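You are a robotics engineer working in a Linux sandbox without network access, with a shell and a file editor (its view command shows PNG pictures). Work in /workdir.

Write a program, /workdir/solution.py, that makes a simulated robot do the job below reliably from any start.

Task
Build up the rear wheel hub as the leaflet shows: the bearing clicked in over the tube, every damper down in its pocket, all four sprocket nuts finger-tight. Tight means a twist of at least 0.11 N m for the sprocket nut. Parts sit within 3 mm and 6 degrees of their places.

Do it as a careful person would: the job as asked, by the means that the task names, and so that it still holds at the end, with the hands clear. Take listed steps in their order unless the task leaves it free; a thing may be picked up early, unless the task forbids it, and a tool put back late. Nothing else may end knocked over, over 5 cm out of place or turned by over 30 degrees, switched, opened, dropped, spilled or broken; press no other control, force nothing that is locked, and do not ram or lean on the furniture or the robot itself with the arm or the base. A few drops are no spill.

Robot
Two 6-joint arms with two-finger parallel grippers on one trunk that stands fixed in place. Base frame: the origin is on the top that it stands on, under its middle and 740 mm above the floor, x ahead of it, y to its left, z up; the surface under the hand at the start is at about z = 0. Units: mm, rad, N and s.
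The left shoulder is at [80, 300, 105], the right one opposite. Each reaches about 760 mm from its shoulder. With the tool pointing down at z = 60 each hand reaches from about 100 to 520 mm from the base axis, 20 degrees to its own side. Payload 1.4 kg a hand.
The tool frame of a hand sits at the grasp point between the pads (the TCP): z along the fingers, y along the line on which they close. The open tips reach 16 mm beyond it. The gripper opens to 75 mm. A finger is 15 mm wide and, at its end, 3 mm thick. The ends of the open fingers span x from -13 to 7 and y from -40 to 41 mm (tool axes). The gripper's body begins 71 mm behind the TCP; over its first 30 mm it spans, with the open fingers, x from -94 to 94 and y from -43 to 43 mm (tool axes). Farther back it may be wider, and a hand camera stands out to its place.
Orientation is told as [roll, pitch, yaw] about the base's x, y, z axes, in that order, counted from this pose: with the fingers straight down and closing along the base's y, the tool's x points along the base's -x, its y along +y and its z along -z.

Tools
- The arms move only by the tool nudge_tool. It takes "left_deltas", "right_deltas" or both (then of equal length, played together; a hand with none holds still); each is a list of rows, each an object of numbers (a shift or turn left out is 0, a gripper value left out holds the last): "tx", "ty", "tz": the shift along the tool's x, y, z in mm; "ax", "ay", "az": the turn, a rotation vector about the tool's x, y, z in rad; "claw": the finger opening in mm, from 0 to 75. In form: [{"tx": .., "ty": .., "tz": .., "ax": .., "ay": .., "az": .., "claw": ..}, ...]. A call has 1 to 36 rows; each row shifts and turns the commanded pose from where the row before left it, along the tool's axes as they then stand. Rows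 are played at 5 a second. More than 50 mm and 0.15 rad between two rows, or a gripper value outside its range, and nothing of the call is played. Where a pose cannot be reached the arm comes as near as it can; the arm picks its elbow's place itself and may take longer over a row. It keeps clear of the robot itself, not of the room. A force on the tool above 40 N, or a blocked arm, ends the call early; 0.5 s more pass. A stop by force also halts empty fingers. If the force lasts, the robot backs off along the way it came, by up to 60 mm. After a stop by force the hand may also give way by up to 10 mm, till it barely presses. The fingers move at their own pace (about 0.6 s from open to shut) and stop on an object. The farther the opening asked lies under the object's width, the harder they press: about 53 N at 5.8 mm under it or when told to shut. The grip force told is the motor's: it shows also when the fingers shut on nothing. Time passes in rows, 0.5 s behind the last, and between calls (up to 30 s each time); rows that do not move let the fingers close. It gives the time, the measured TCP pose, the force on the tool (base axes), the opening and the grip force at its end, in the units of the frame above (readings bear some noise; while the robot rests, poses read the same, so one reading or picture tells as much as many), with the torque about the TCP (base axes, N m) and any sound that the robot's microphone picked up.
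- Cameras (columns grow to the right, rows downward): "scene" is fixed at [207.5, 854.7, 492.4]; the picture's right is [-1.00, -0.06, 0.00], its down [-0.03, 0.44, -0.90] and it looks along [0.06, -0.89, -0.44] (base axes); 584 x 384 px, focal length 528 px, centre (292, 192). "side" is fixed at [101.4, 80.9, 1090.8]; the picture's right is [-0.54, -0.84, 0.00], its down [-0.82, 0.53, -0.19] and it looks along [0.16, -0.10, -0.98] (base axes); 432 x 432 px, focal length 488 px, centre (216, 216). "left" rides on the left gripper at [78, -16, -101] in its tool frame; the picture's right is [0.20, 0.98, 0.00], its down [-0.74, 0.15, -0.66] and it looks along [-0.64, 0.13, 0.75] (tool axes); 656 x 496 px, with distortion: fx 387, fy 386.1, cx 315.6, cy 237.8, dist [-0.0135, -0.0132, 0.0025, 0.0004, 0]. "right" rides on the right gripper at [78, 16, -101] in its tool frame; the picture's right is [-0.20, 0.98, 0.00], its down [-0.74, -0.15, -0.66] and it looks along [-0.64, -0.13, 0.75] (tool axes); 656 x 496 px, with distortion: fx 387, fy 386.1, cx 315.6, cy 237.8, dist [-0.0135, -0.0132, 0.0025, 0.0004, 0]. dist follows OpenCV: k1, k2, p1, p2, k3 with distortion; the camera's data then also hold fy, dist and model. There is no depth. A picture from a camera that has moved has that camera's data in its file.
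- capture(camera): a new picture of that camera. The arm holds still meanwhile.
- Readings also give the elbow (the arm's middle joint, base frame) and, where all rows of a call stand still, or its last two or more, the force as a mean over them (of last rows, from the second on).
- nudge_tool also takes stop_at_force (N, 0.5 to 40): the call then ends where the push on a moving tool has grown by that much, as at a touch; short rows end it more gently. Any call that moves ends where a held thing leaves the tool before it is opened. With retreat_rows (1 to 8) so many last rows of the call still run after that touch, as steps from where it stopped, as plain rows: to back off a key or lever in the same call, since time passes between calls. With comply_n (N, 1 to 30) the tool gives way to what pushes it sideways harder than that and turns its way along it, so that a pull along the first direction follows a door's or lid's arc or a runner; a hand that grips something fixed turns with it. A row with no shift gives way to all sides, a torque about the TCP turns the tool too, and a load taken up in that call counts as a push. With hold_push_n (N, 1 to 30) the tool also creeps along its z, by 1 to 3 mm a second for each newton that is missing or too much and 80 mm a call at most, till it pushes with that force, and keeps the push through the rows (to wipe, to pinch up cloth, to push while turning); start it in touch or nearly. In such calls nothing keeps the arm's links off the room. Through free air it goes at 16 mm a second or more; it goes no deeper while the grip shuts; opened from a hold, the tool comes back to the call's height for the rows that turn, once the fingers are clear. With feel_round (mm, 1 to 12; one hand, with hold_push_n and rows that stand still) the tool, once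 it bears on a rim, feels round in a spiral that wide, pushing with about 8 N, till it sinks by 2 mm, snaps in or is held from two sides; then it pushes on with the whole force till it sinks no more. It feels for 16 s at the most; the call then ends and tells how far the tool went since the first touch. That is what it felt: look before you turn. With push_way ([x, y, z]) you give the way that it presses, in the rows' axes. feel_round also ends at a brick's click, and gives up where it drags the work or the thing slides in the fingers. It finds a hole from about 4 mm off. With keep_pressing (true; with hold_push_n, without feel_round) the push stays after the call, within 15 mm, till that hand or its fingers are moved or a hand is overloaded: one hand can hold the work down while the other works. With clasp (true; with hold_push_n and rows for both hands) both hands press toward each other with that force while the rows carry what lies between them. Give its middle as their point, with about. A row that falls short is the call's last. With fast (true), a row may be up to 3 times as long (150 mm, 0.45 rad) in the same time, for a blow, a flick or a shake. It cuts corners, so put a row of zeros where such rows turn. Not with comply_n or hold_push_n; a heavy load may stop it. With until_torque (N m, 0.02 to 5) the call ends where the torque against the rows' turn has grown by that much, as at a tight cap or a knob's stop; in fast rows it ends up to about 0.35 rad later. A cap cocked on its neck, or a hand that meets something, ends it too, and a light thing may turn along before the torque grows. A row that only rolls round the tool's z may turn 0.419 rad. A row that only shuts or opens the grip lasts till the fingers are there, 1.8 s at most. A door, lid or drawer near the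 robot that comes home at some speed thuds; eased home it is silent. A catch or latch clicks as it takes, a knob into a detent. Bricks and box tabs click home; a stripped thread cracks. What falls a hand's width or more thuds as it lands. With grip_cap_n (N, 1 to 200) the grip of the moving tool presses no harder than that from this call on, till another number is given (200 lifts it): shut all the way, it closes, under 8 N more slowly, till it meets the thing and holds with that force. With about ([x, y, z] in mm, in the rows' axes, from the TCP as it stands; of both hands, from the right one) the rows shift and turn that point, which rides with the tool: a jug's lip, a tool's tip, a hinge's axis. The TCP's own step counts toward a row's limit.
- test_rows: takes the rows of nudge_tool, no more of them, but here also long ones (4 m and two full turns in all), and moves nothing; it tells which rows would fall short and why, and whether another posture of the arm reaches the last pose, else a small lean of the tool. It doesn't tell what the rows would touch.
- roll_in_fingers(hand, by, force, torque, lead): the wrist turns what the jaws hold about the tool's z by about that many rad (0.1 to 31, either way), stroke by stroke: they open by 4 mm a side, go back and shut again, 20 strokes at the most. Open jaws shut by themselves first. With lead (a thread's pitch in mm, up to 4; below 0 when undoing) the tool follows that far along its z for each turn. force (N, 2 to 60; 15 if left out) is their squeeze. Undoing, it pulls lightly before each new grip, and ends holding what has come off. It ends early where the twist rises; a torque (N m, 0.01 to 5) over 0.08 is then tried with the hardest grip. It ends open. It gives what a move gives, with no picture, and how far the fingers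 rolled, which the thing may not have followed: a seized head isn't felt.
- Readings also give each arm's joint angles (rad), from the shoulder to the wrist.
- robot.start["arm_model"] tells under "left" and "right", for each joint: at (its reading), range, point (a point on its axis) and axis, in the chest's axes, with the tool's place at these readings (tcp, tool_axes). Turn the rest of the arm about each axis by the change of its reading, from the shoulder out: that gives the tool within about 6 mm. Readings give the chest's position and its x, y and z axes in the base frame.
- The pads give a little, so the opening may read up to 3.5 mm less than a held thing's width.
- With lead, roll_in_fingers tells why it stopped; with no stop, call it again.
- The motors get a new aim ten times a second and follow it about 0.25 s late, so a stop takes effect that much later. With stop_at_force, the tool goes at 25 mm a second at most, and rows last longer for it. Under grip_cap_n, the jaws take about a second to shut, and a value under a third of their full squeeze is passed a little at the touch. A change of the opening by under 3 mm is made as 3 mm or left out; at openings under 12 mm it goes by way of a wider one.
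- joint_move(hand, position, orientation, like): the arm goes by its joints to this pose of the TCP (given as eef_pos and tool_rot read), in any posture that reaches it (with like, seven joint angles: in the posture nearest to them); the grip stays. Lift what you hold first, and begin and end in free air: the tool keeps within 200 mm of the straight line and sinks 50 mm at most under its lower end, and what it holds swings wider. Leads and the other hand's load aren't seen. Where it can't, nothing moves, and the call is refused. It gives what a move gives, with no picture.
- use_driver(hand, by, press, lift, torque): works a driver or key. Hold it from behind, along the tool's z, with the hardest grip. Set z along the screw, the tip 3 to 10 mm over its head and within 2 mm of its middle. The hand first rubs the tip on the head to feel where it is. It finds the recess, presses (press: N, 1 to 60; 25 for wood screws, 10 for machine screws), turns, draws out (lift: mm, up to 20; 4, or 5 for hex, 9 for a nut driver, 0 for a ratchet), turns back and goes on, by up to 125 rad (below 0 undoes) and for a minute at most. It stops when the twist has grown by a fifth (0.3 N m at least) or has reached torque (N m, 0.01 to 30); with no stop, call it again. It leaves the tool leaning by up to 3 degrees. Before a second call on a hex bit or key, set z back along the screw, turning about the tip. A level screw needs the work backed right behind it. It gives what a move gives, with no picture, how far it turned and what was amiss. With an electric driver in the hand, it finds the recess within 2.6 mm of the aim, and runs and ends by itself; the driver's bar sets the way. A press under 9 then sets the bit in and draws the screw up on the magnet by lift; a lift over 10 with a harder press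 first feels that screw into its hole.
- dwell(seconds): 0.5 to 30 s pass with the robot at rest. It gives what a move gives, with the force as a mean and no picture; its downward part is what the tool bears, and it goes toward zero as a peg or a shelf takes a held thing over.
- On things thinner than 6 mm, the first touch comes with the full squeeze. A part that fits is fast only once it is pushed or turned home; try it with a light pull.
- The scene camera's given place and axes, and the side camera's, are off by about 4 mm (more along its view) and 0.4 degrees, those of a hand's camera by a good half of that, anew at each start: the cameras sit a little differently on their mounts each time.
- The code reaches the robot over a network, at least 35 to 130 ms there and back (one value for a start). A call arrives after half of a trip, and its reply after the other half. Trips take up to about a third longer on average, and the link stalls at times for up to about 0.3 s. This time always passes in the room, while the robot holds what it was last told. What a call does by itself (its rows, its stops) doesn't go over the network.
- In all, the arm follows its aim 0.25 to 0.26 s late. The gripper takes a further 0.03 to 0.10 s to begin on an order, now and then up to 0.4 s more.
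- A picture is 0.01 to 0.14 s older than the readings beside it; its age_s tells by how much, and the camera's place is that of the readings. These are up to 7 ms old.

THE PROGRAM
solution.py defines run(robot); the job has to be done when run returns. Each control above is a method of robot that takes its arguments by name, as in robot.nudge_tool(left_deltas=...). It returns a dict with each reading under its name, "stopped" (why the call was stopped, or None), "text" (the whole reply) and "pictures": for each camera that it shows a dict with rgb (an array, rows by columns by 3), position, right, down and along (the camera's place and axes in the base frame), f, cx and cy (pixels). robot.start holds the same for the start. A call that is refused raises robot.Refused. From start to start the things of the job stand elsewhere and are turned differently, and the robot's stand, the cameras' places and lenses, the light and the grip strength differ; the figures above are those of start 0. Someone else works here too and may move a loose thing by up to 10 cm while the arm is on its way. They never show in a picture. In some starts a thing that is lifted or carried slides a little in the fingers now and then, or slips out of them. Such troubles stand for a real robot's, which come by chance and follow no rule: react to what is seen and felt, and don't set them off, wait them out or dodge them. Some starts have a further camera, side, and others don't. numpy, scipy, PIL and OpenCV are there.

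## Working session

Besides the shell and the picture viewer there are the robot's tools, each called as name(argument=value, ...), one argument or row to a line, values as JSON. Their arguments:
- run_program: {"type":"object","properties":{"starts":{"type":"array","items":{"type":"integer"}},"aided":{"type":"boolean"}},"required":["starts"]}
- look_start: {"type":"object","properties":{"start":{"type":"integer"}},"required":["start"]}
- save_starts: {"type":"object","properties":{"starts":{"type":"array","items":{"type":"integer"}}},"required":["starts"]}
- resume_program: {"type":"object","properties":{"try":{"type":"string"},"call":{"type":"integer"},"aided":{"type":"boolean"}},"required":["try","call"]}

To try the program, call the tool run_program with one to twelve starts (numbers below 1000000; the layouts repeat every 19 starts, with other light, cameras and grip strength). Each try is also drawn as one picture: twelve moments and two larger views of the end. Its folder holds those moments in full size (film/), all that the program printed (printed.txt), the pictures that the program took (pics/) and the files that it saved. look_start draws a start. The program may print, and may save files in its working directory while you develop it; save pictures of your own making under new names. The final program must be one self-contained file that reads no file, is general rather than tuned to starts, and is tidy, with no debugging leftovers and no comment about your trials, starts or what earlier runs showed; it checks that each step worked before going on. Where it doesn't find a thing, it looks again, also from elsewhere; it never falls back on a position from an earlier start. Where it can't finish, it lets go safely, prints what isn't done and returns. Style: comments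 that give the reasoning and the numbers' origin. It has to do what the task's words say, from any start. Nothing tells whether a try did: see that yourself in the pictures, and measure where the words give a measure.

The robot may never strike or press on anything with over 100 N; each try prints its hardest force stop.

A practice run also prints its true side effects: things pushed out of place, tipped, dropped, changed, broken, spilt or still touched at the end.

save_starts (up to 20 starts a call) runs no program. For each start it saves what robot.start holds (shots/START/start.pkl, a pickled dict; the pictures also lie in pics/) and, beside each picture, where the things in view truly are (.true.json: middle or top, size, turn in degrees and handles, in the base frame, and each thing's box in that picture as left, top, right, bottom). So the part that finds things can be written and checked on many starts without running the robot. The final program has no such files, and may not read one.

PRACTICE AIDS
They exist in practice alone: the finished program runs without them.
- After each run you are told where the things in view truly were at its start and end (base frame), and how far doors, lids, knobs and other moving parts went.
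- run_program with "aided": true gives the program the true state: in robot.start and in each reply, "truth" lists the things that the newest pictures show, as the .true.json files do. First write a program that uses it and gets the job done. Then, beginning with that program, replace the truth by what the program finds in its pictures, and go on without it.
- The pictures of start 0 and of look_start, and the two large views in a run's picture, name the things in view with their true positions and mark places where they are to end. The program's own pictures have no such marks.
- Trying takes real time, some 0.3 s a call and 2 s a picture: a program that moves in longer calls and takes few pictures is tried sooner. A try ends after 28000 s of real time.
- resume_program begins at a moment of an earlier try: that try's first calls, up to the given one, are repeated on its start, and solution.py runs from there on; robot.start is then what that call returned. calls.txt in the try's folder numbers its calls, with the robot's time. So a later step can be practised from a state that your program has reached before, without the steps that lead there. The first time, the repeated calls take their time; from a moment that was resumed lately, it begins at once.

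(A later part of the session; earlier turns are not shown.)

```bash
cd /workdir && cat src/10_*.py src/20_*.py
```

```text
import copy
from collections import Counter

import cv2
import numpy as np
from scipy.spatial import ConvexHull
from scipy.spatial.transform import Rotation

X, Y, Z = np.eye(3)
DEG = np.pi / 180


# ---------------------------------------------------------------- poses
# A pose is a 4 x 4 matrix in mm. All of these also take stacks of them.

def shift(x=0.0, y=0.0, z=0.0):
    x, y, z = np.broadcast_arrays(x, y, z)
    pose = np.zeros(x.shape + (4, 4)) + np.eye(4)
    pose[..., :3, 3] = np.stack([x, y, z], -1)
    return pose


def turn(axis, angle=1.0):
    """The turn by the rotation vector axis * angle."""
    vector = np.asarray(axis, float) * np.asarray(angle, float)[..., None]
    pose = np.zeros(vector.shape[:-1] + (4, 4)) + np.eye(4)
    pose[..., :3, :3] = Rotation.from_rotvec(vector.reshape(-1, 3)).as_matrix().reshape(vector.shape + (3,))
    return pose


def inverse(pose):
    back = np.zeros_like(pose) + np.eye(4)
    back[..., :3, :3] = np.swapaxes(pose[..., :3, :3], -1, -2)
    back[..., :3, 3] = -np.einsum("...ij,...i->...j", pose[..., :3, :3], pose[..., :3, 3])
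    return back


def apply(pose, points):
    points = np.asarray(points, float)
    if pose.ndim == 2:
        return points @ pose[:3, :3].T + pose[:3, 3]
    return points @ np.swapaxes(pose[..., :3, :3], -1, -2) + pose[..., None, :3, 3]


def place(pose):
    return pose[..., :3, 3]


def rotvec(pose):
    matrices = pose[..., :3, :3]
    return Rotation.from_matrix(matrices.reshape(-1, 3, 3)).as_rotvec().reshape(matrices.shape[:-1])


def rigid(pose):
    """The pose rid of rounding errors, which would grow threefold with each use of inverse in a loop."""
    return shift(*place(pose)) @ turn(rotvec(pose))


def moved(pose, step):
    """The pose turned about its own origin by step[:3] and shifted by step[3:], both in world axes."""
    result = turn(step[:3]) @ pose
    result[:3, 3] = place(pose) + step[3:]
    return result


def about(point, turning):
    """A turn about the origin, made about a point instead."""
    return shift(*point) @ turning @ shift(*-point)


def difference(pose, other):
    """The step that moves other to pose."""
    return np.concatenate([rotvec(pose @ inverse(other)), place(pose) - place(other)], -1)


def unit(vectors):
    return vectors / (np.linalg.norm(vectors, axis=-1, keepdims=True) + 1e-12)


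def tilt_of(pose):
    return np.arccos(np.clip(pose[..., 2, 2], -1, 1))


def yaw_of(pose):
    return np.arctan2(pose[..., 1, 0] - pose[..., 0, 1], pose[..., 0, 0] + pose[..., 1, 1])


def wrap(angle, period=2 * np.pi):
    return (angle + period / 2) % period - period / 2


# ---------------------------------------------------------------- kinematics
# Lengths and limits are those of robot.start["arm_model"]. Six angles serve both arms:
# base yaw, shoulder, elbow, wrist pitch, wrist sway (0 = straight) and roll.

UPPER_ARM, FOREARM, FOREARM_BEND, WRIST_LINK = 264.0, 252.24, 0.2402, 74.1
SHOULDER_OUT, WRIST_TO_TCP = 20.0, np.array([44.0, 0.0, 166.2])
LOWER = np.array([-2.58, -1.535, 0.42, -1.535, -1.535, -2.059])  # the elbow is kept from stretching out
UPPER = np.array([2.58, 2.059, 3.054, 1.535, 1.535, 2.059])
TOOL_DOWN = np.diag([-1.0, 1.0, -1.0, 1.0])


def arm_base(side):
    return np.array([60.0, 300.0 * side, 105.0])


def arm_points(side, q):
    """The shoulder, the elbow, the wrist's pitch joint and the wrist's middle."""
    upper, fore, wrist = q[..., 1], q[..., 1] + q[..., 2] - FOREARM_BEND, q[..., 1:4].sum(-1)
    angles = np.stack([0 * upper + np.pi / 2, upper, fore, wrist], -1)
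    lengths = np.array([SHOULDER_OUT, UPPER_ARM, FOREARM, WRIST_LINK])
    out, up = np.cumsum(lengths * np.sin(angles), -1), np.cumsum(lengths * np.cos(angles), -1)
    return arm_base(side) + np.stack([out * np.cos(q[..., :1]), out * np.sin(q[..., :1]), up], -1)


def forward(side, q):
    pose = turn(Z, q[..., 0]) @ turn(Y, q[..., 1:4].sum(-1) - np.pi) @ turn(X, q[..., 4]) @ turn(Z, q[..., 5])
    pose = pose @ TOOL_DOWN
    pose[..., :3, 3] = arm_points(side, q)[..., 3, :] + pose[..., :3, :3] @ WRIST_TO_TCP
    return pose


def backward(side, pose):
    """The joint angles for a tool pose. Out of reach the elbow comes out stretched, which LOWER rules out."""
    wrist = place(pose) - pose[..., :3, :3] @ WRIST_TO_TCP - arm_base(side)
    yaw = np.arctan2(wrist[..., 1], wrist[..., 0])
    rest = turn(Z, -yaw) @ pose @ TOOL_DOWN
    sway = -np.arcsin(np.clip(rest[..., 1, 2], -1, 1))
    pitch = np.arctan2(rest[..., 0, 2], rest[..., 2, 2]) + np.pi
    roll = np.arctan2(rest[..., 1, 0], rest[..., 1, 1])
    out = np.hypot(wrist[..., 0], wrist[..., 1]) - SHOULDER_OUT - WRIST_LINK * np.sin(pitch)
    up = wrist[..., 2] - WRIST_LINK * np.cos(pitch)
    bend = np.arccos(np.clip((out ** 2 + up ** 2 - UPPER_ARM ** 2 - FOREARM ** 2) / (2 * UPPER_ARM * FOREARM), -1, 1))
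    shoulder = np.arctan2(out, up) - np.arctan2(FOREARM * np.sin(bend), UPPER_ARM + FOREARM * np.cos(bend))
    elbow = bend + FOREARM_BEND
    return np.stack([yaw, shoulder, elbow, pitch - shoulder - elbow, sway, roll], -1)


def lifted(q, angle):
    """The arm swung up about its shoulder. That works where the wrist's limit keeps a level hand from rising."""
    return np.maximum(q - angle * np.eye(6)[1], [-9, -1.0, -9, -9, -9, -9])


def joint_room(q):
    """How far the nearest joint is from its limit, in rad; below zero the pose can't be reached."""
    return np.minimum(q - LOWER, UPPER - q).min(-1)


# ---------------------------------------------------------------- solids and edges

class Solid:
    """A convex solid, held as the planes of its corners' hull."""

    def __init__(self, corners):
        self.corners = np.asarray(corners, float)
        planes = np.unique(ConvexHull(self.corners).equations.round(4), axis=0)
        self.normals, self.offsets = planes[:, :3], planes[:, 3]
        self.middle = (self.corners.min(0) + self.corners.max(0)) / 2
        self.radius = np.linalg.norm(self.corners - self.middle, axis=1).max()

    def distance(self, points):
        """Signed, and too small rather than too large near the solid's edges."""
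        return (points @ self.normals.T + self.offsets).max(-1)

    def crossed(self, eye, points, grown=0.0, beyond=False):
        """Whether the sight line to each point (or on beyond it) passes through the solid."""
        start = self.normals @ eye + self.offsets - grown
        rate = (points - eye) @ self.normals.T
        along = -start / np.where(np.abs(rate) < 1e-9, 1e-9, rate)
        enters = np.where(rate < 0, along, 0).max(-1)
        leaves = np.where(rate >= 0, along, np.inf).min(-1)
        return enters < (leaves if beyond else np.minimum(leaves, 1))


class Slab(Solid):
    """The board, which hides what lies on the table close behind it, but nothing that stands on it."""

    def crossed(self, eye, points, grown=0.0, beyond=False):
        return super().crossed(eye, points) & (points[..., 2] < BOARD_TOP - 2.5) & (not beyond)


class Ring:
    """A round wall about the z axis. It serves as a Solid does, for eyes that look down on it."""

    def __init__(self, inner, outer, bottom, top):
        self.inner, self.outer, self.bottom, self.top = inner, outer, bottom, top
        self.corners = np.vstack([ring_points(outer, z, 24) for z in (bottom, top)])
        self.middle, self.radius = np.array([0, 0, (bottom + top) / 2]), np.hypot(outer, (top - bottom) / 2)

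    def distance(self, points):
        radius, z = np.linalg.norm(points[..., :2], axis=-1), points[..., 2]
        return np.maximum(np.maximum(self.inner - radius, radius - self.outer), np.maximum(self.bottom - z, z - self.top))

    def crossed(self, eye, points, grown=0.0, beyond=False):
        flat, down = (points - eye)[..., :2], np.minimum(points[..., 2] - eye[2], -1e-6)
        first, last = np.maximum((self.top + grown - eye[2]) / down, 0), (self.bottom - eye[2]) / down
        last = last if beyond else np.minimum(last, 1)
        nearest = np.clip(-(flat @ eye[:2]) / ((flat ** 2).sum(-1) + 1e-9), first, last)
        radii = np.linalg.norm(eye[:2] + np.stack([first, last, nearest])[..., None] * flat, axis=-1)
        return (first < last) & (radii.max(0) > self.inner - grown) & (radii.min(0) < self.outer + grown)


class Plate:
    """A round plate with round holes (x, y, radius), for telling what it hides."""

    def __init__(self, radius, thickness, holes):
        self.radius, self.thickness, self.holes = radius, thickness, np.array(holes)
        self.middle = np.array([0, 0, thickness / 2])

    def crossed(self, eye, points, grown=0.0, beyond=False):
        rays = points - eye
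        along = np.stack([(z - eye[2]) / np.minimum(rays[..., 2], -1e-6) for z in (0, self.thickness)])
        at = eye[:2] + along[..., None] * rays[..., :2]
        through = (np.linalg.norm(at[..., None, :] - self.holes[:, :2], axis=-1) < self.holes[:, 2] - grown).all(0).any(-1)
        return (np.linalg.norm(at, axis=-1) < self.radius + grown).any(0) & ~through & (beyond | (along[0] < 1.01))


def covers(solids, eye, points, grown=0.0, beyond=False):
    hit = np.zeros(points.shape[:-1], bool)
    for solid in solids:
        hit |= solid.crossed(eye, points, grown, beyond)
    return hit


def ring_points(radius, z, count, phase=0.0):
    angles = phase + np.arange(count) * 2 * np.pi / count
    return np.stack([radius * np.cos(angles), radius * np.sin(angles), np.full(count, float(z))], 1)


def drum(radius, bottom, top, sides=20, centre=(0, 0)):
    return Solid(np.vstack([ring_points(radius, bottom, sides), ring_points(radius, top, sides)]) + [*centre[:2], 0])


def block(low, high):
    return Solid([[x, y, z] for x in (low[0], high[0]) for y in (low[1], high[1]) for z in (low[2], high[2])])


# An edge is an array of samples: point (3), tangent (3), the way to its brighter side (3, or zeros), and the
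# contrast from which on it speaks for the thing. Bare ground gives about 0.2, a clear edge 0.8.

PLAIN, DIM = 0.4, 0.27


def circle(radius, z, count, brighter=0, centre=(0, 0)):
    """brighter: +1 if the outside is brighter, -1 if the inside is."""
    out = ring_points(1.0, 0, count, np.pi / count)
    return np.hstack([radius * out + [*centre[:2], z], np.cross(Z, out), brighter * out, np.full((count, 1), PLAIN)])


def line(start, end, count, brighter=(0, 0, 0)):
    start, end = np.asarray(start, float), np.asarray(end, float)
    points = start + (end - start) * ((np.arange(count) + 0.5) / count)[:, None]
    return np.hstack([points, np.tile([*unit(end - start), *brighter, PLAIN], (count, 1))])


def outline(corners, spacing, closed=True):
    ends = list(corners[1:]) + ([corners[0]] if closed else [])
    return np.vstack([line(a, b, max(1, round(np.linalg.norm(np.subtract(b, a)) / spacing)))
                      for a, b in zip(corners, ends)])


def dim(edges):
    """Edges that show in some lights only, so that their lack tells little."""
    return np.c_[edges[:, :9], np.full(len(edges), DIM)]


def carried(pose, edges):
    return np.hstack([apply(pose, edges[:, :3]), edges[:, 3:6] @ pose[:3, :3].T, edges[:, 6:9] @ pose[:3, :3].T, edges[:, 9:]])


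def fourfold(edges, phase=0.0):
    return np.vstack([carried(turn(Z, phase + k * np.pi / 2), edges) for k in range(4)])


class Shape:
    """What a thing looks like, in its own frame: its edges, and the solids that hide some of them.

    flank: radius, bottom and top of a round side, whose outline depends on the eye.
    dark:  the thing is black, so that only its outline shows, and that as a step up in brightness.
    inner: edges of a dark thing that show none the less.
    """

    def __init__(self, edges, solids=(), flank=None, dark=False, inner=()):
        self.edges, self.solids, self.flank, self.dark = np.vstack(edges), list(solids), flank, dark
        self.inner = np.vstack(inner) if len(inner) else np.zeros((0, 10))
        self.round = np.abs((self.edges[:, :2] * self.edges[:, 3:5]).sum(1)).max() < 1e-6

    def seen_from(self, eye):
        edges = self.edges
        if self.flank and np.hypot(*eye[:2]) > 1.5 * self.flank[0]:
            radius, bottom, top = self.flank
            bearing, half = np.arctan2(eye[1], eye[0]), np.arccos(radius / np.hypot(*eye[:2]))
            feet = [radius * np.array([np.cos(a), np.sin(a)]) for a in (bearing - half, bearing + half)]
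            count = int((top - bottom) / 2 * np.hypot(*eye[:2]) / np.linalg.norm(eye)) + 1
            edges = np.vstack([edges] + [line([*foot, bottom], [*foot, top], count) for foot in feet])
        if self.dark:
            across = unit(np.cross(edges[:, 3:6], edges[:, :3] - eye))
            left, right = (covers(self.solids, eye, edges[:, :3] + way * across, beyond=True) for way in (0.35, -0.35))
            edges = np.hstack([edges[:, :6], across * np.where(left, -1, 1)[:, None], edges[:, 9:]])[left != right]
            return np.vstack([edges, self.inner[~covers(self.solids, eye, self.inner[:, :3], -0.15)]])
        return edges[~covers(self.solids, eye, edges[:, :3], -0.15)]


# ---------------------------------------------------------------- pictures

def camera_pose(picture):
    pose = shift(*picture["position"])
    pose[:3, :3] = Rotation.from_matrix(np.array([picture[k] for k in ("right", "down", "along")]).T).as_matrix()
    return pose


class View:
    """A picture, the pose of its camera, and what is known to stand in the way."""

    def __init__(self, picture, pose):
        self.rgb, self.pose = picture["rgb"], pose
        self.screens, self.balls, self.seams = [], np.zeros((0, 4)), np.zeros((0, 2, 3))
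        self.focal = np.array([picture["f"], picture.get("fy", picture["f"])])
        self.centre = np.array([picture["cx"], picture["cy"]])
        self.distortion = np.array(picture.get("dist", np.zeros(5)), float)
        # The square root evens out the contrast of edges in light and in shade.
        self.develop(np.sqrt(self.rgb.astype(np.float32) / 255 + 0.01))

    def develop(self, tone):
        self.tone, self.maps = cv2.GaussianBlur(tone, (0, 0), 0.8), None
        self.slopes = [cv2.Sobel(self.tone, -1, *order) / 8 for order in ((1, 0), (0, 1))]
        self.faint = max(0.006, 2.5 * float(np.median(np.linalg.norm(self.slopes[0][::4, ::4], axis=2))))

    def scale(self, point):
        """Pixels per mm."""
        return self.focal[0] / np.linalg.norm(point - place(self.pose))

    def coarse(self, thing):
        """The view at half its size if a thing looks large in it, so that a rough guess finds its edges."""
        if self.scale(thing.middle) * thing.kind.radius < 55:
            return self
        half = copy.copy(self)
        half.focal, half.centre = self.focal / 2, (self.centre - 0.5) / 2
        half.develop(cv2.resize(self.tone, None, fx=0.5, fy=0.5, interpolation=cv2.INTER_AREA))
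        return half

    def pixels(self, points):
        local = apply(inverse(self.pose), points)
        x, y = np.moveaxis(np.clip(local[..., :2] / np.maximum(local[..., 2:], 1), -1.6, 1.6), -1, 0)
        k1, k2, p1, p2, k3 = self.distortion
        r2 = x * x + y * y
        radial = 1 + r2 * (k1 + r2 * (k2 + r2 * k3))
        bent = [x * radial + 2 * p1 * x * y + p2 * (r2 + 2 * x * x), y * radial + p1 * (r2 + 2 * y * y) + 2 * p2 * x * y]
        return np.stack(bent, -1) * self.focal + self.centre

    def rays(self, pixels):
        matrix = np.array([[self.focal[0], 0, self.centre[0]], [0, self.focal[1], self.centre[1]], [0, 0, 1]])
        flat = cv2.undistortPoints(np.asarray(pixels, float).reshape(-1, 1, 2), matrix, self.distortion)[:, 0]
        return np.c_[flat, np.ones(len(flat))] @ self.pose[:3, :3].T

    def on_level(self, pixels, z):
        rays = self.rays(pixels)
        return place(self.pose) + rays * ((z - self.pose[2, 3]) / np.minimum(rays[:, 2], -1e-3))[:, None]

    def framed(self, pixels):
        # The gripper's body fills the picture's lowest fifth.
        height, width = self.tone.shape[:2]
        return (pixels > 3).all(-1) & (pixels[..., 0] < width - 4) & (pixels[..., 1] < 0.77 * height)

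    def hide_behind(self, screens):
        """screens: what stands in the way, as (solids, pose) pairs."""
        eye = place(self.pose)
        self.screens = [(solid, inverse(pose)) for solids, pose in screens for solid in solids]
        self.balls = np.reshape([[*apply(pose, solid.middle) - eye, solid.radius] for solids, pose in screens for solid in solids], (-1, 4))

    def shows(self, points, grown=0.8):
        eye = place(self.pose)
        clear = self.framed(self.pixels(points)) & ((points - eye) @ self.pose[:3, 2] > 30)
        if clear.any():
            # Only a solid whose ball reaches into the cone of these sight lines can hide any.
            rays, distances = unit(points[clear] - eye), np.linalg.norm(self.balls[:, :3], axis=1)
            axis, sizes = unit(rays.mean(0)), (self.balls[:, 3] + 2 * grown + 1) / distances
            aside = np.arccos(np.clip(self.balls[:, :3] @ axis / distances, -1, 1)) - np.arccos(min((rays @ axis).min(), 1))
            for k in np.flatnonzero((sizes > 1) | (aside < np.arcsin(np.minimum(sizes, 1)))):
                solid, back = self.screens[k]
                clear[clear] = ~solid.crossed(apply(back, eye), apply(back, points[clear]), grown)
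        return clear

    def on_seams(self, edges):
        """Which edge samples run along a known straight edge in the picture, within 2.5 mm and 12 degrees."""
        rays, (starts, ends) = edges[:, :3] - place(self.pose), np.moveaxis(self.seams - place(self.pose), 1, 0)
        planes = unit(np.cross(starts, ends))
        between = (rays @ np.cross(planes, starts).T > 0) & (rays @ np.cross(ends, planes).T > 0)
        along = np.abs(unit(np.cross(rays, edges[:, 3:6])) @ planes.T) > np.cos(12 * DEG)
        return (between & along & (np.abs(rays @ planes.T) < 2.5)).any(1)

    def sample(self, image, pixels):
        rows = pixels.reshape(-1, pixels.shape[-2], 2).astype(np.float32)
        return cv2.remap(image, rows, None, cv2.INTER_LINEAR).reshape(*pixels.shape[:-1], -1)

    def edges_of(self, shape, pose):
        """The shape's edge samples that this view should show, in the shape's frame."""
        edges = shape.seen_from(apply(inverse(pose), place(self.pose)))
        return edges[self.shows(apply(pose, edges[:, :3]))]

    def trace(self, edges):
        """Pixels, normals and polarity (1: brighter along the normal, 0: not known) of edge samples."""
        pixels = self.pixels(edges[:, :3])
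        normals = unit(self.pixels(edges[:, :3] + 0.1 * edges[:, 3:6]) - pixels)[:, ::-1] * [-1, 1]
        side = ((self.pixels(edges[:, :3] + 0.1 * edges[:, 6:9]) - pixels) * normals).sum(1)
        return pixels, normals * np.where(side < 0, -1, 1)[:, None], np.abs(side) > 1e-6

    def contrast(self, pixels, normals, polar):
        """The slope of the picture across each edge sample at several pixels: (samples, pixels)."""
        slope = sum(self.sample(self.slopes[k], pixels) * normals[:, None, k:k + 1] for k in (0, 1))
        return np.linalg.norm(slope, axis=2) * (~polar[:, None] | (slope.sum(2) > 0))

    def match(self, edges, reach):
        """Seeks each sample's edge along its normal: (found pixels, normals, whether found)."""
        pixels, normals, polar = self.trace(edges)
        steps = np.arange(-reach - 1, reach + 1.01, 0.5)
        slope = self.contrast(pixels[:, None] + normals[:, None] * steps[:, None], normals, polar)
        peaks = (slope[:, 1:-1] >= slope[:, :-2]) & (slope[:, 1:-1] > slope[:, 2:])
        merit = np.sqrt(slope[:, 1:-1]) * peaks * np.exp(-(steps[1:-1] / reach) ** 2)
        best, rows = merit.argmax(1) + 1, np.arange(len(edges))
        before, top, after = (slope[rows, best + k] for k in (-1, 0, 1))
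        offset = steps[best] + 0.25 * (before - after) / np.minimum(before - 2 * top + after, -1e-9)
        return pixels + normals * offset[:, None], normals, (merit.max(1) > 0) & (top > self.faint)

    def edge_maps(self):
        """The contrast at each pixel, from 0 to 255: for 16 ways to the brighter side, then for 8 with either side brighter."""
        if self.maps is None:
            self.maps = np.zeros((24,) + self.tone.shape[:2], np.uint8)
            for k, (x, y, _) in enumerate(ring_points(1, 0, 16)[:8]):
                slope = cv2.addWeighted(self.slopes[0], x, self.slopes[1], y, 0)
                size, rising = np.sqrt(cv2.transform(slope * slope, np.ones((1, 3)))), cv2.transform(slope, np.ones((1, 3))) > 0
                self.maps[16 + k] = 255 * size / (size + 3 * self.faint)
                self.maps[k], self.maps[8 + k] = self.maps[16 + k] * rising, self.maps[16 + k] * ~rising
        return self.maps

    def slide(self, edges, reach, stride=1.0):
        """Slides the edges' picture over the view: (best mean contrast from 0 to 1, its shift in pixels)."""
        pixels, normals, polar = self.trace(edges)
        ways = np.rint(np.arctan2(normals[:, 1], normals[:, 0]) * 8 / np.pi).astype(int)
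        steps, (height, width) = np.arange(-reach, reach + 0.01, stride), self.tone.shape[:2]
        columns, rows = (np.clip(np.rint(pixels[:, k, None] + steps), 0, end - 1).astype(np.int32) for k, end in enumerate((width, height)))
        rows += np.where(polar, ways % 16, 16 + ways % 8)[:, None].astype(np.int32) * height
        merit = self.edge_maps().take(rows[:, :, None] * width + columns[:, None]).mean(0) / 255
        row, column = np.unravel_index(merit.argmax(), merit.shape)
        return merit.max(), steps[[column, row]]


class Fit:
    """A shape's pose refined until its edges lie on those of one or more views.

    spread: how far the pose may lie from expected, as a 6 x 6 covariance or as six deviations
    (turns about, then shifts along the world's axes). reaches: the search width of each round, in pixels.
    ties: gives further misfits of a pose, each in its own deviations.
    Afterwards share is the part of the expected edge samples that were found within a pixel.
    """

    def __init__(self, shape, pose, views, spread, reaches=(5, 3, 2, 2), expected=None, ties=None):
        spread = np.asarray(spread, float)
        prior = np.linalg.inv(spread) if spread.ndim == 2 else np.diag(spread ** -2.0)
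        expected = pose if expected is None else expected
        self.shape, self.pose, self.share, self.count, self.information = shape, pose, 0.0, 0, np.zeros((6, 6))
        for reach in reaches:
            matches, wanted = [], 0
            for view in views:
                edges = view.edges_of(shape, self.pose)
                wanted += len(edges)
                if len(edges):
                    pixels, normals, found = view.match(carried(self.pose, edges), reach)
                    matches.append((view, edges[found, :3], pixels[found], normals[found]))
            if sum(len(match[1]) for match in matches) < 6:
                self.share, self.count = 0.0, 0
                return
            for _ in range(3):
                errors, rates = map(np.concatenate, zip(*(self.linearised(*match) for match in matches)))
                # Cauchy weights. Neighbouring samples err alike, so each counts as good to 1 px only.
                weights = 1 / (1 + (errors / max(0.5, reach / 4)) ** 2)
                self.information = rates.T @ (rates * weights[:, None])
                pull = rates.T @ (weights * errors) + prior @ difference(self.pose, expected)
                stiffness = self.information + prior
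                if ties:
                    misfits = ties(self.pose)
                    rates = np.array([ties(moved(self.pose, step)) - misfits for step in 1e-3 * np.eye(6)]) / 1e-3
                    pull, stiffness = pull + rates @ misfits, stiffness + rates @ rates.T
                self.pose = moved(self.pose, -np.linalg.solve(stiffness, pull))
            if shape.round:
                self.pose = self.pose @ turn(Z, -yaw_of(inverse(expected) @ self.pose))
            self.count = float(np.exp(-errors ** 2).sum())
            self.share = self.count / wanted

    def linearised(self, view, points, pixels, normals):
        points = apply(self.pose, points)
        local = apply(inverse(view.pose), points)
        gain = normals * view.focal / local[:, 2:]
        rate = np.c_[gain, -(gain * local[:, :2]).sum(1) / local[:, 2]] @ view.pose[:3, :3].T
        return ((view.pixels(points) - pixels) * normals).sum(1), np.c_[np.cross(points - place(self.pose), rate), rate]


def slid(shape, pose, view, reach, stride=1.0, level=True):
    """The pose shifted to where the shape's edges suit the view best: (merit, pose).

    It is shifted along its own level, or else square to the line of sight.
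    """
    edges = carried(pose, view.edges_of(shape, pose))
    if len(edges) < 8:
        return 0.0, pose
    merit, by = view.slide(edges, reach, stride)
    middle, eye = edges[:, :3].mean(0), place(view.pose)
    pixel = view.pixels(middle) + by
    there = view.on_level(pixel, middle[2])[0] if level else eye + unit(view.rays(pixel)[0]) * np.linalg.norm(middle - eye)
    return merit, shift(*(there - middle)) @ pose
```

```bash
cd /workdir && cat src/30_*.py src/40_*.py
```

```text
# ---------------------------------------------------------------- the hand's form
# In the tool frame, measured in pictures of the fingers. Each finger is a fin: its front edge (on the
# camera's side) is straight, its back slants away toward -x.

TIP = 16.0
OPEN = 75.0
FINGER_FRONT = 7.0
FINGER_Z = np.array([16.0, 11.0, 0.0, -15.0, -30.0, -45.0, -55.0, -62.0])
FINGER_BACK = np.array([-6.0, -9.8, -18.8, -29.3, -40.2, -62.0, -88.0, -94.0])
FINGER_THICK = np.array([2.7, 3.2, 5.1, 8.8, 15.0, 21.4, 26.0, 28.0])


def finger_slice(z, spacing=1e3):
    """Points on the inner and outer face of the +y finger, shut."""
    back, thick = (np.interp(-z, -FINGER_Z, values) for values in (FINGER_BACK, FINGER_THICK))
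    xs = np.linspace(back, FINGER_FRONT, int((FINGER_FRONT - back) / spacing) + 2)
    return [[x, y, z] for x in xs for y in (0, thick)]


def both_fingers(points, opening):
    points = np.add(points, [0, opening / 2, 0])
    return [points, points * [1, -1, 1]]


def finger_solids(opening):
    pieces = [sum((finger_slice(z) for z in levels), []) for levels in (FINGER_Z[:3], FINGER_Z[2:5], FINGER_Z[4:])]
    return [Solid(points) for piece in pieces for points in both_fingers(piece, opening)]


FINGER_POINTS = sum((finger_slice(z, 5 + (TIP - z) / 5) for z in (16, 12, 7, 1, -6, -15, -25, -36, -47, -60)), [])


def hand_points(side, opening):
    """Points on the fingers, the gripper's body and the camera, for telling how near they come to things."""
    body = [[x, y, z] for x in np.linspace(-94, 5, 4) for y in (-43, 0, 43) for z in (-66, -101)]
    camera = [[x, y - 16 * side, z] for x, z in ((62, -108), (86, -86), (106, -110), (84, -132)) for y in (-19, 19)]
    return np.vstack(both_fingers(FINGER_POINTS, opening) + [body, camera, [[40, 0, -112]]])


def finger_shape():
    """The outline of the open fingers as their own camera sees it."""
    edges = []
    for way in (-1, 1):
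        back = [[x, way * OPEN / 2, z] for x, z in ((-10.7, 9.8), (-19.75, -1.2), (-30.1, -16.2), (-41.05, -31.2))]
        front = [[6.55, way * (OPEN / 2 + y), z]
                 for y, z in ((2.96, 10.8), (4.76, 0.8), (6.84, -11.2), (13.81, -28.2), (21.41, -46.2))]
        edges += [line(a, b, 8, (-1, 0, 1)) for a, b in zip(back, back[1:])]
        edges += [line(a, b, 8, (0, way, 0)) for a, b in zip(front, front[1:])]
        edges.append(line([5.5, way * (OPEN / 2 + 0.6), TIP], [5.5, way * (OPEN / 2 + 1.4), TIP], 4, Z))
    return Shape(edges)


# ---------------------------------------------------------------- the things
# Sizes in mm, measured in hand camera pictures. Each origin lies in the middle of the underside, but a
# damper's lies on the hub's axis, with its pocket along x.

BOARD_TOP, MAT_TOP = 12.0, 14.0
BOARD_HALF = np.array([135.0, 370.0])
HUB_HEIGHT, BOSS_TOP, SEAT_FLOOR, POCKET_FLOOR = 70.0, 66.0, 56.3, 48.0
CARRIER_DISC, CARRIER_BOSS, STUD_TOP, STUD_CIRCLE = 23.15, 35.0, 41.35, 45.0
SPROCKET_TOP = CARRIER_DISC + 6.0
LEAFLET_HALF, MAT_HALF = 210.0, 85.0
STUDS = ring_points(STUD_CIRCLE, 0, 4, 45 * DEG)


class Kind:
    """A kind of thing.

    bulk:  the room that it takes.
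    folds: how often it looks the same in a full turn about its z (0: it is round).
    screen: what of it hides other things, if not all its bulk.
    seams: the ends of its long straight edges, which a part's outline could be mistaken for.
    """

    def __init__(self, name, shape, bulk, folds=0, screen=None, seams=()):
        self.name, self.shape, self.bulk, self.folds, self.screen = name, shape, bulk, folds, screen or bulk
        self.seams = np.reshape(seams, (-1, 2, 3))
        self.points = np.vstack([solid.corners for solid in bulk])
        self.middle = (self.points.min(0) + self.points.max(0)) / 2
        self.height, self.radius = self.points[:, 2].max(), np.linalg.norm(self.points - self.middle, axis=1).max()


def slab_kind(name, half, bottom, top):
    lower, upper = ([[x * half[0], y * half[1], z] for x, y in ((1, 1), (-1, 1), (-1, -1), (1, -1))] for z in (bottom, top))
    seams = [[corners[k - 1], corners[k]] for corners in (lower, upper) for k in range(4)]
    return Kind(name, Shape([outline(upper, 12)]), [Slab(lower + upper)], 2, seams=seams)


def hub_kind():
    rib = np.vstack([line([26, y, 68.7], [55, y, 68.7], 7) for y in (-1.6, 1.6)])
    edges = [circle(62.0, HUB_HEIGHT, 64), circle(57.1, HUB_HEIGHT, 64), circle(22.74, BOSS_TOP, 32),
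             circle(18.87, BOSS_TOP, 28), circle(9.9, SEAT_FLOOR, 14), circle(72.3, 47.2, 40), fourfold(rib, 45 * DEG)]
    walls = [Ring(57.1, 62, 0, HUB_HEIGHT), Ring(18.87, 22.74, 0, BOSS_TOP)]
    floors = [Ring(9.9, 19, 0, SEAT_FLOOR), Ring(19, 72.3, 0, POCKET_FLOOR)]
    ribs = [Solid(apply(turn(Z, (45 + 90 * k) * DEG), block([22, -1.6, POCKET_FLOOR], [58, 1.6, 68.7]).corners)) for k in range(4)]
    return Kind("hub", Shape(edges, walls), walls + floors + ribs, 4)


def carrier_kind():
    studs = [drum(4, CARRIER_DISC, STUD_TOP, 8, at) for at in STUDS]
    boss = Ring(11.4, 24.5, CARRIER_DISC, CARRIER_BOSS)
    edges = [circle(59.3, CARRIER_DISC, 64), circle(23.46, CARRIER_BOSS, 32), circle(17.74, CARRIER_BOSS + 0.2, 32, 1),
             circle(11.4, CARRIER_BOSS + 0.2, 12)] + [circle(2.95, STUD_TOP, 8, centre=at) for at in STUDS]
    bulk = [Ring(0, 60, 0, CARRIER_DISC), boss] + studs
    return Kind("carrier", Shape(edges, bulk[1:]), bulk, 4, [Ring(0, 60, 17, CARRIER_DISC)] + bulk[1:])


def sprocket_kind():
    holes = [(0, 0, 25.25)] + [(x, y, 11.7) for x, y, _ in ring_points(48.1, 0, 4)] + [(x, y, 4.25) for x, y, _ in STUDS]
    edges = [circle(radius, 6, int(4 + 1.44 * radius), centre=(x, y)) for x, y, radius in holes]
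    return Kind("sprocket", Shape(edges), [Ring(25.25, 74.5, 0, 6)], 4, [Plate(74.5, 6, holes)])


def wheel_kind(carrier, sprocket):
    """The carrier with the sprocket on it, which hides its rim."""
    raised = shift(z=CARRIER_DISC)
    holes = carried(raised, sprocket.shape.edges)
    holes = holes[np.abs(np.linalg.norm(holes[:, :2], axis=1) - STUD_CIRCLE) + np.abs(np.abs(holes[:, 0]) - np.abs(holes[:, 1])) > 12]
    edges = [holes, carrier.shape.edges[carrier.shape.edges[:, 2] > CARRIER_DISC]]
    return Kind("wheel", Shape(edges, carrier.shape.solids), carrier.bulk + [Ring(25.25, 74.5, CARRIER_DISC, SPROCKET_TOP)], 4)


def sleeve_solid(radius, chamfer, height):
    levels = ((radius - 0.6 * chamfer, 0), (radius, chamfer), (radius, height - chamfer), (radius - 0.6 * chamfer, height))
    return Solid(np.vstack([ring_points(r, z, 32) for r, z in levels]))


def tube_kind():
    edges = [circle(r, z, count, brighter) for z in (0, 44) for r, count, brighter in ((9.05, 28, 0), (6.05, 22, 1))]
    return Kind("tube", Shape(edges, [sleeve_solid(9.3, 0.5, 44)], flank=(9.35, 1, 43)), [drum(9.5, 0, 44, 12)])


def collar_kind():
    edges = [circle(r, z, 32) for r, z in ((10.36, 0), (10.85, 0.85), (10.85, 23.15), (10.36, 24))]
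    bores = [circle(6.15, z, 20, 1) for z in (0, 24)]
    shape = Shape(edges, [sleeve_solid(10.85, 0.85, 24)], flank=(10.85, 1, 23), dark=True, inner=bores)
    return Kind("collar", shape, [drum(11, 0, 24, 12)])


def bearing_kind():
    rings = ((18.4, 40, 0), (15.52, 36, 0), (9.17, 24, 0), (6.12, 20, 1))
    edges = [circle(r, z, count, brighter) for z in (0, 12) for r, count, brighter in rings]
    return Kind("bearing", Shape(edges, [drum(18.4, 0, 12, 32)]), [drum(18.5, 0, 12, 16)])


def nut_kind():
    top, foot = ring_points(7.37, 12.8, 6), ring_points(7.37, 1.2, 6)
    edges = [outline(list(top), 1.9), circle(4.15, 12.8, 20, 1), circle(4.15, 0, 20, 1), circle(8.5, 1.2, 24), circle(8.5, 0, 24)]
    solids = [Solid(np.vstack([top, foot])), drum(8.5, 0, 1.2, 16)]
    return Kind("nut", Shape(edges + [line(a, b, 4) for a, b in zip(top, foot)], solids), solids, 6)


def damper_kind():
    """Two rubber blocks, chamfered above and below, and a thin web between their undersides."""

    def level(corners, radius, z):
        inner, end, outer, slot = corners
        arc = np.linspace(np.arctan2(outer[1], outer[0]), np.arctan2(slot[1], slot[0]), 5)
        return np.array([[*inner, z], [*end, z]] + [[radius * np.cos(a), radius * np.sin(a), z] for a in arc])

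    wide = ((23.1, 6.0), (20.76, 16.2), (41.5, 37.0), (55.3, 6.0))
    narrow = ((25.0, 7.6), (23.1, 16.6), (41.4, 35.0), (53.6, 7.6))
    levels = np.array([level(narrow, 54.2, 0), level(wide, 55.6, 3.8), level(wide, 55.6, 16.85), level(narrow, 54.2, 20)])
    edges, inner, solids = [], [], []
    for corners in (levels, levels * [1, -1, 1]):
        rims = [[line(a, b, n) for a, b, n in zip(ring, np.roll(ring, -1, 0), (4, 10, 3, 3, 3, 3, 10))] for ring in corners]
        edges += sum(rims, []) + [line(corners[k, i], corners[k + 1, i], n) for i in (0, 1, 2, 6) for k, n in enumerate((2, 5, 2))]
        inner += rims[3] + [dim(edge) for edge in rims[2] + [line(corners[1, i], corners[2, i], 5) for i in (0, 1, 2, 6)]]
        solids.append(Solid(corners.reshape(-1, 3)))
    edges += [line([x, -5, z], [x, 5, z], 5) for x in (27.45, 49.4) for z in (0, 2.45)]
    solids.append(block([27.45, -8, 0], [49.4, 8, 2.45]))
    return Kind("damper", Shape(edges, solids, dark=True, inner=inner), solids, 1)


BOARD, MAT = slab_kind("board", BOARD_HALF, 0, BOARD_TOP), slab_kind("mat", (MAT_HALF, MAT_HALF), BOARD_TOP, MAT_TOP)
BOARD_RIM = outline(BOARD.seams[4:, 0], 1.5)[:, :3]
HUB, CARRIER, SPROCKET = hub_kind(), carrier_kind(), sprocket_kind()
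WHEEL = wheel_kind(CARRIER, SPROCKET)
TUBE, COLLAR, BEARING, NUT, DAMPER = tube_kind(), collar_kind(), bearing_kind(), nut_kind(), damper_kind()
LEAFLET = Kind("leaflet", None, [Solid([[x, y, z] for x, z in ((0, 0), (193, 265), (193, 0)) for y in (-LEAFLET_HALF, LEAFLET_HALF)])],
               seams=[[[0.73 * z, y, z] for y in (-LEAFLET_HALF, LEAFLET_HALF)] for z in (-2, 3, 8)])
BARS = Kind("bars", None, [block([-67, y - 7, 0], [67, y + 7, 12]) for y in (-35, 35)])  # that the sprocket waits on
# In the board's frame: the wall on the right and a rag on the left, each with 15 mm to spare.
SURROUNDINGS = Kind("surroundings", None, [block([-400, -800, 0], [400, -705, 800]), block([-130, 450, 0], [220, 800, 90])])
# The robot's post and the feet of its arms, with 10 mm to spare: the calibration may shift the frame by that much.
STAND = Kind("stand", None, [drum(60, 0, 75), drum(40, 0, 700, 12)] + [drum(58, 0, 150, 12, (60, y)) for y in (-300, 300)]
             + [block([10, y - 112, 0], [110, y + 112, 8]) for y in (-300, 300)])


class Thing:
    """flat: whether it rests on a level, and doesn't lean. level: the height of its origin when it was last set down."""

    def __init__(self, kind, pose, flat=True):
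        self.kind, self.pose, self.flat, self.level = kind, pose, flat, pose[2, 3]

    @property
    def middle(self):
        return apply(self.pose, self.kind.middle)
# ---------------------------------------------------------------- the arms
# The readings are some degrees and up to 20 mm off. An arm's errors are modelled as a shift and a turn of
# its base, an offset in each joint, sag under the links' weight, and a shift and a turn of the camera.
# All poses outside this class are true ones, in a frame in which the table is level at z = 0.

ERROR_SPREAD = np.repeat([0.02, 15.0, 0.05, 0.02, 0.006, 2.5], [3, 3, 6, 3, 3, 3])
ROW_SHIFT, ROW_TURN = 40.0, 0.14  # nudge_tool allows 50 mm and 0.15 rad in a row


class Trouble(Exception):
    """Something didn't go as planned; the step goes on from a new look."""


def step_pose(step):
    return moved(np.eye(4), step)


def weight_moments(q):
    """What the shoulder, the elbow and the wrist bear, in kg m, from rough guesses of the links' masses."""
    wrist = 0.016 + 0.16 * np.sin(q[..., 1:4].sum(-1))
    elbow = wrist + 0.4 * np.sin(q[..., 1] + q[..., 2] - FOREARM_BEND)
    return np.stack([elbow + 0.74 * np.sin(q[..., 1]), elbow, wrist], -1)


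class Arm:
    def __init__(self, robot, name):
        self.robot, self.name, self.side = robot, name, 1 if name == "left" else -1
        self.take(robot.start)
        self.aim, self.trim, self.goal = self.told, np.zeros(6), self.joints
        self.mount = inverse(self.told) @ camera_pose(robot.start["pictures"][name])
        self.fingers = inverse(self.mount)  # the tool's pose in the camera's frame
        self.errors = np.zeros(len(ERROR_SPREAD))
        self.held, self.hold = None, None  # the thing in the fingers, and its pose in the tool's frame
        self.heard_click = False

    def take(self, reply):
        self.reply = reply
        self.told = shift(*reply[self.name + "_eef_pos"])
        self.told[:3, :3] = Rotation.from_euler("xyz", reply[self.name + "_tool_rot"]).as_matrix() @ TOOL_DOWN[:3, :3]
        self.joints = backward(self.side, self.told)
        self.opening, self.twist = reply[self.name + "_gripper_width"], reply[self.name + "_ft_torque"][2]

    # ---- the model

    def footing(self, errors):
        return shift(*arm_base(self.side)) @ step_pose(errors[:6]) @ shift(*-arm_base(self.side))

    @staticmethod
    def slack(q, errors):
        slack = np.zeros_like(q) + errors[6:12]
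        slack[..., 1:4] += errors[12:15] * weight_moments(q)
        return slack

    def camera_at(self, q, errors=None):
        errors = self.errors if errors is None else errors
        return self.footing(errors) @ forward(self.side, q + self.slack(q, errors)) @ step_pose(errors[15:]) @ self.mount

    def tool_at(self, q):
        return self.camera_at(q) @ self.fingers

    def links(self, q):
        return apply(self.footing(self.errors), arm_points(self.side, q + self.slack(q, self.errors)))

    def joints_for(self, tool):
        hand = step_pose(self.errors[15:]) @ self.mount @ self.fingers
        true = q = backward(self.side, inverse(self.footing(self.errors)) @ tool @ inverse(hand))
        for _ in range(3):
            q = true - self.slack(q, self.errors)
        # A stretched elbow stands for "out of reach", whatever its offset.
        q[..., 2] = np.where(true[..., 2] < LOWER[2] - 0.05, true[..., 2], q[..., 2])
        return q

    @property
    def tool(self):
        return self.tool_at(self.joints)

    @property
    def wanted(self):
        """The tool pose that the last move was meant to end in."""
        return self.tool_at(self.goal)

    @property
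    def lag(self):
        """How far the tool stays above that pose, as it does when something holds it up."""
        return self.tool[2, 3] - self.wanted[2, 3]

    # ---- moving

    def rows_to(self, path):
        poses = np.array([self.aim] + [moved(pose, self.trim) for pose in forward(self.side, path)])
        steps = inverse(poses[:-1]) @ poses[1:]
        values = np.c_[place(steps), rotvec(steps)].tolist()
        return [dict(zip(("tx", "ty", "tz", "ax", "ay", "az"), row)) for row in values], poses[1:]

    def filled(self, corners, step=ROW_SHIFT):
        """Joint angles from the present goal through the corners, a row apart."""
        path = [self.goal]
        for corner in corners:
            fine = np.linspace(path[-1], corner, 61)
            moves = difference(forward(self.side, fine[1:]), forward(self.side, fine[:-1]))
            size = np.maximum(np.linalg.norm(moves[:, :3], axis=1) / ROW_TURN, np.linalg.norm(moves[:, 3:], axis=1) / step)
            along = np.r_[0, np.cumsum(size + 1e-9)]
            marks = np.linspace(0, along[-1], int(along[-1]) + 2)[1:]
            path += list(np.stack([np.interp(marks, along, joint) for joint in fine.T], 1))
        return np.array(path[1:])

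    def play(self, path, claws=None, **options):
        """Plays one row for each set of joint angles. claws maps row numbers to openings.

        Returns False if it ended early at the torque asked for.
        """
        rows, poses = self.rows_to(path)
        for number, claw in (claws or {}).items():
            rows[number]["claw"] = float(np.clip(claw, 0, OPEN))
        for first in range(0, len(rows), 36):
            try:
                self.take(self.robot.nudge_tool(**{self.name + "_deltas": rows[first:first + 36]}, **options))
            except self.robot.Refused as refusal:
                raise Trouble(str(refusal))
            last = min(first + 36, len(rows)) - 1
            self.aim, self.goal = poses[last], path[last]
            self.heard_click |= "snap" in self.reply["text"]
            if self.reply["stopped"] or "out of reach" in self.reply["text"]:
                self.anchor()
                if "torque grew" in self.reply["text"]:
                    return False
                raise Trouble(self.reply["stopped"] or "the %s hand can't get there" % self.name)
        return True

    def anchor(self):
        """After a stop, the robot's command lies about where the tool is."""
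        self.aim, self.trim, self.goal = self.told, np.zeros(6), self.joints

    def can_play(self, path):
        """Asks the robot, which knows its own body better than the room's model does."""
        rows = self.rows_to(path[::-1][::len(path) // 37 + 1][::-1])[0]
        try:
            return "every row is in reach" in self.robot.test_rows(**{self.name + "_deltas": rows})["text"]
        except self.robot.Refused:
            return False

    def line(self, tool, step=15.0):
        """Joint angles along the straight way from the wanted pose to another."""
        start = self.wanted
        move = difference(tool, start)
        count = int(max(np.linalg.norm(move[:3]) / (0.9 * ROW_TURN), np.linalg.norm(move[3:]) / step)) + 1
        return self.joints_for(np.array([moved(start, move * (k + 1) / count) for k in range(count)]))

    def glide(self, tool, step=15.0, **options):
        self.play(self.line(tool, step), **options)

    def set_claw(self, opening, **options):
        self.play(np.array([self.goal] * 2), {0: opening}, **options)

    def back_off(self, tool):
        """Glides toward a pose as far as the joints allow, and gains what then lacks of its height by the shoulder."""
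        path = self.line(tool, 7.0)
        path = np.vstack([self.goal, path[np.cumprod(joint_room(path) > min(0.02, joint_room(self.goal))).astype(bool)]])
        swings = lifted(path[-1], np.arange(1, 16)[:, None] * 0.018)
        self.play(np.vstack([path, swings[self.tool_at(swings)[:, 2, 3] < tool[2, 3] + 3]])[int(len(path) > 1):])

    def find_command(self):
        """The robot's command is known only as a sum of steps. In free air the tool rests within 0.5 degrees and 4 mm of it."""
        off = difference(self.told, self.aim).reshape(2, 3)
        sizes = np.linalg.norm(off, axis=1) + 1e-9
        self.aim = moved(self.aim, (off * (1 - 0.7 * np.minimum([0.5 * DEG, 4.0] / sizes, 1))[:, None]).ravel())

    def take_up_lag(self):
        """Shifts the commands from now on by as much as the tool trails them in free air."""
        self.trim[3:] = place(self.aim) - place(self.told)

    def settle(self, within=0.8):
        """Trims the command until the tool is where it is wanted. The joints stick by up to a millimetre."""
        for _ in range(3):
            error = difference(forward(self.side, self.goal), self.told)
            if np.linalg.norm(error[3:5]) < within and abs(error[5]) < 2 * within:
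                return
            self.trim = self.trim + 0.7 * error
            self.play(self.goal[None])

    def look(self):
        picture = self.robot.capture(camera=self.name)["pictures"][self.name]
        self.told = camera_pose(picture) @ inverse(self.mount)
        self.joints = backward(self.side, self.told)
        return HandView(self, picture)


class HandView(View):
    def __init__(self, arm, picture):
        super().__init__(picture, None)
        self.arm, self.joints, self.picture = arm, arm.joints, picture
        self.finger_solids = finger_solids(arm.opening)
        self.behind([])

    def behind(self, things):
        """Brings the camera's pose up to date, and counts the fingers and these things as in the way."""
        self.pose = self.arm.camera_at(self.joints)
        self.tool = self.pose @ self.arm.fingers
        self.hide_behind([(self.finger_solids, self.tool)] + [(thing.kind.screen, thing.pose) for thing in things])
        self.seams = np.vstack([np.zeros((0, 2, 3))] + [apply(thing.pose, thing.kind.seams) for thing in things])
        return self

    def taken_from(self, joints):
        """The view as it would be from other joint angles, for telling what it would show."""
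        other = copy.copy(self)
        other.joints = joints
        return other


class Calibration:
    """Both arms' errors, from sightings of things that stand level at a known height."""

    def __init__(self, arms):
        self.arms, self.sightings = arms, []

    def add(self, view, landmark, fit, blur=1.0):
        # What the model leaves unexplained: about 0.1 degrees and 0.4 mm at the tool, times blur.
        lever = np.eye(6)
        lever[3:, :3] = np.cross(np.eye(3), place(fit.pose) - place(view.tool)).T
        noise = lever @ np.diag(np.repeat([0.1 * DEG * blur, 0.4 * blur], 3) ** 2) @ lever.T
        weight = np.linalg.solve(np.eye(6) + fit.information @ noise, fit.information)
        root = np.linalg.cholesky((weight + weight.T) / 2 + 1e-8 * np.eye(6)).T
        self.sightings.append((view.arm, view.joints, landmark, inverse(view.pose) @ fit.pose, root))

    def solve(self):
        """Also shifts and turns the landmarks on their levels. Returns each sighting's misfit."""
        arms, joints, marks, seen, roots = zip(*self.sightings)
        joints, seen, roots = np.array(joints), np.array(seen), np.array(roots)
        landmarks, count = list(dict.fromkeys(marks)), len(ERROR_SPREAD)
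        which, starts = np.array([landmarks.index(mark) for mark in marks]), np.array([mark.pose for mark in landmarks])
        owned = [np.array([owner is arm for owner in arms]) for arm in self.arms]
        spread = np.r_[ERROR_SPREAD, ERROR_SPREAD, np.tile([50.0, 50.0, 0.5], len(landmarks))]

        def landmark_poses(values):
            x, y, yaw = values[2 * count:].reshape(-1, 3).T
            return shift(x, y) @ starts @ turn(Z, yaw)

        def misfits(values):
            cameras = np.zeros_like(seen)
            for k, (arm, own) in enumerate(zip(self.arms, owned)):
                if own.any():
                    cameras[own] = arm.camera_at(joints[own], values[k * count:(k + 1) * count])
            return np.einsum("nij,nj->ni", roots, difference(cameras @ seen, landmark_poses(values)[which]))

        values = np.r_[self.arms[0].errors, self.arms[1].errors, np.zeros(3 * len(landmarks))]
        for _ in range(6):
            errors = misfits(values)
            rates = np.stack([(misfits(values + 1e-3 * step) - errors) / 1e-3 for step in np.diag(spread)], -1)
            # Cauchy weights, so that a false sighting or a thing that was moved does no harm.
            sizes = (errors ** 2).sum(1)
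            weights = 1 / np.sqrt(1 + sizes / max(12.0, np.median(sizes)))
            rates, errors = (rates * weights[:, None, None]).reshape(-1, len(values)), (errors * weights[:, None]).ravel()
            values -= spread * np.linalg.solve(rates.T @ rates + np.eye(len(values)), rates.T @ errors + values / spread)
        for k, arm in enumerate(self.arms):
            arm.errors = values[k * count:(k + 1) * count]
        for landmark, pose in zip(landmarks, landmark_poses(values)):
            landmark.pose = pose
        return np.linalg.norm(misfits(values), axis=1)
```

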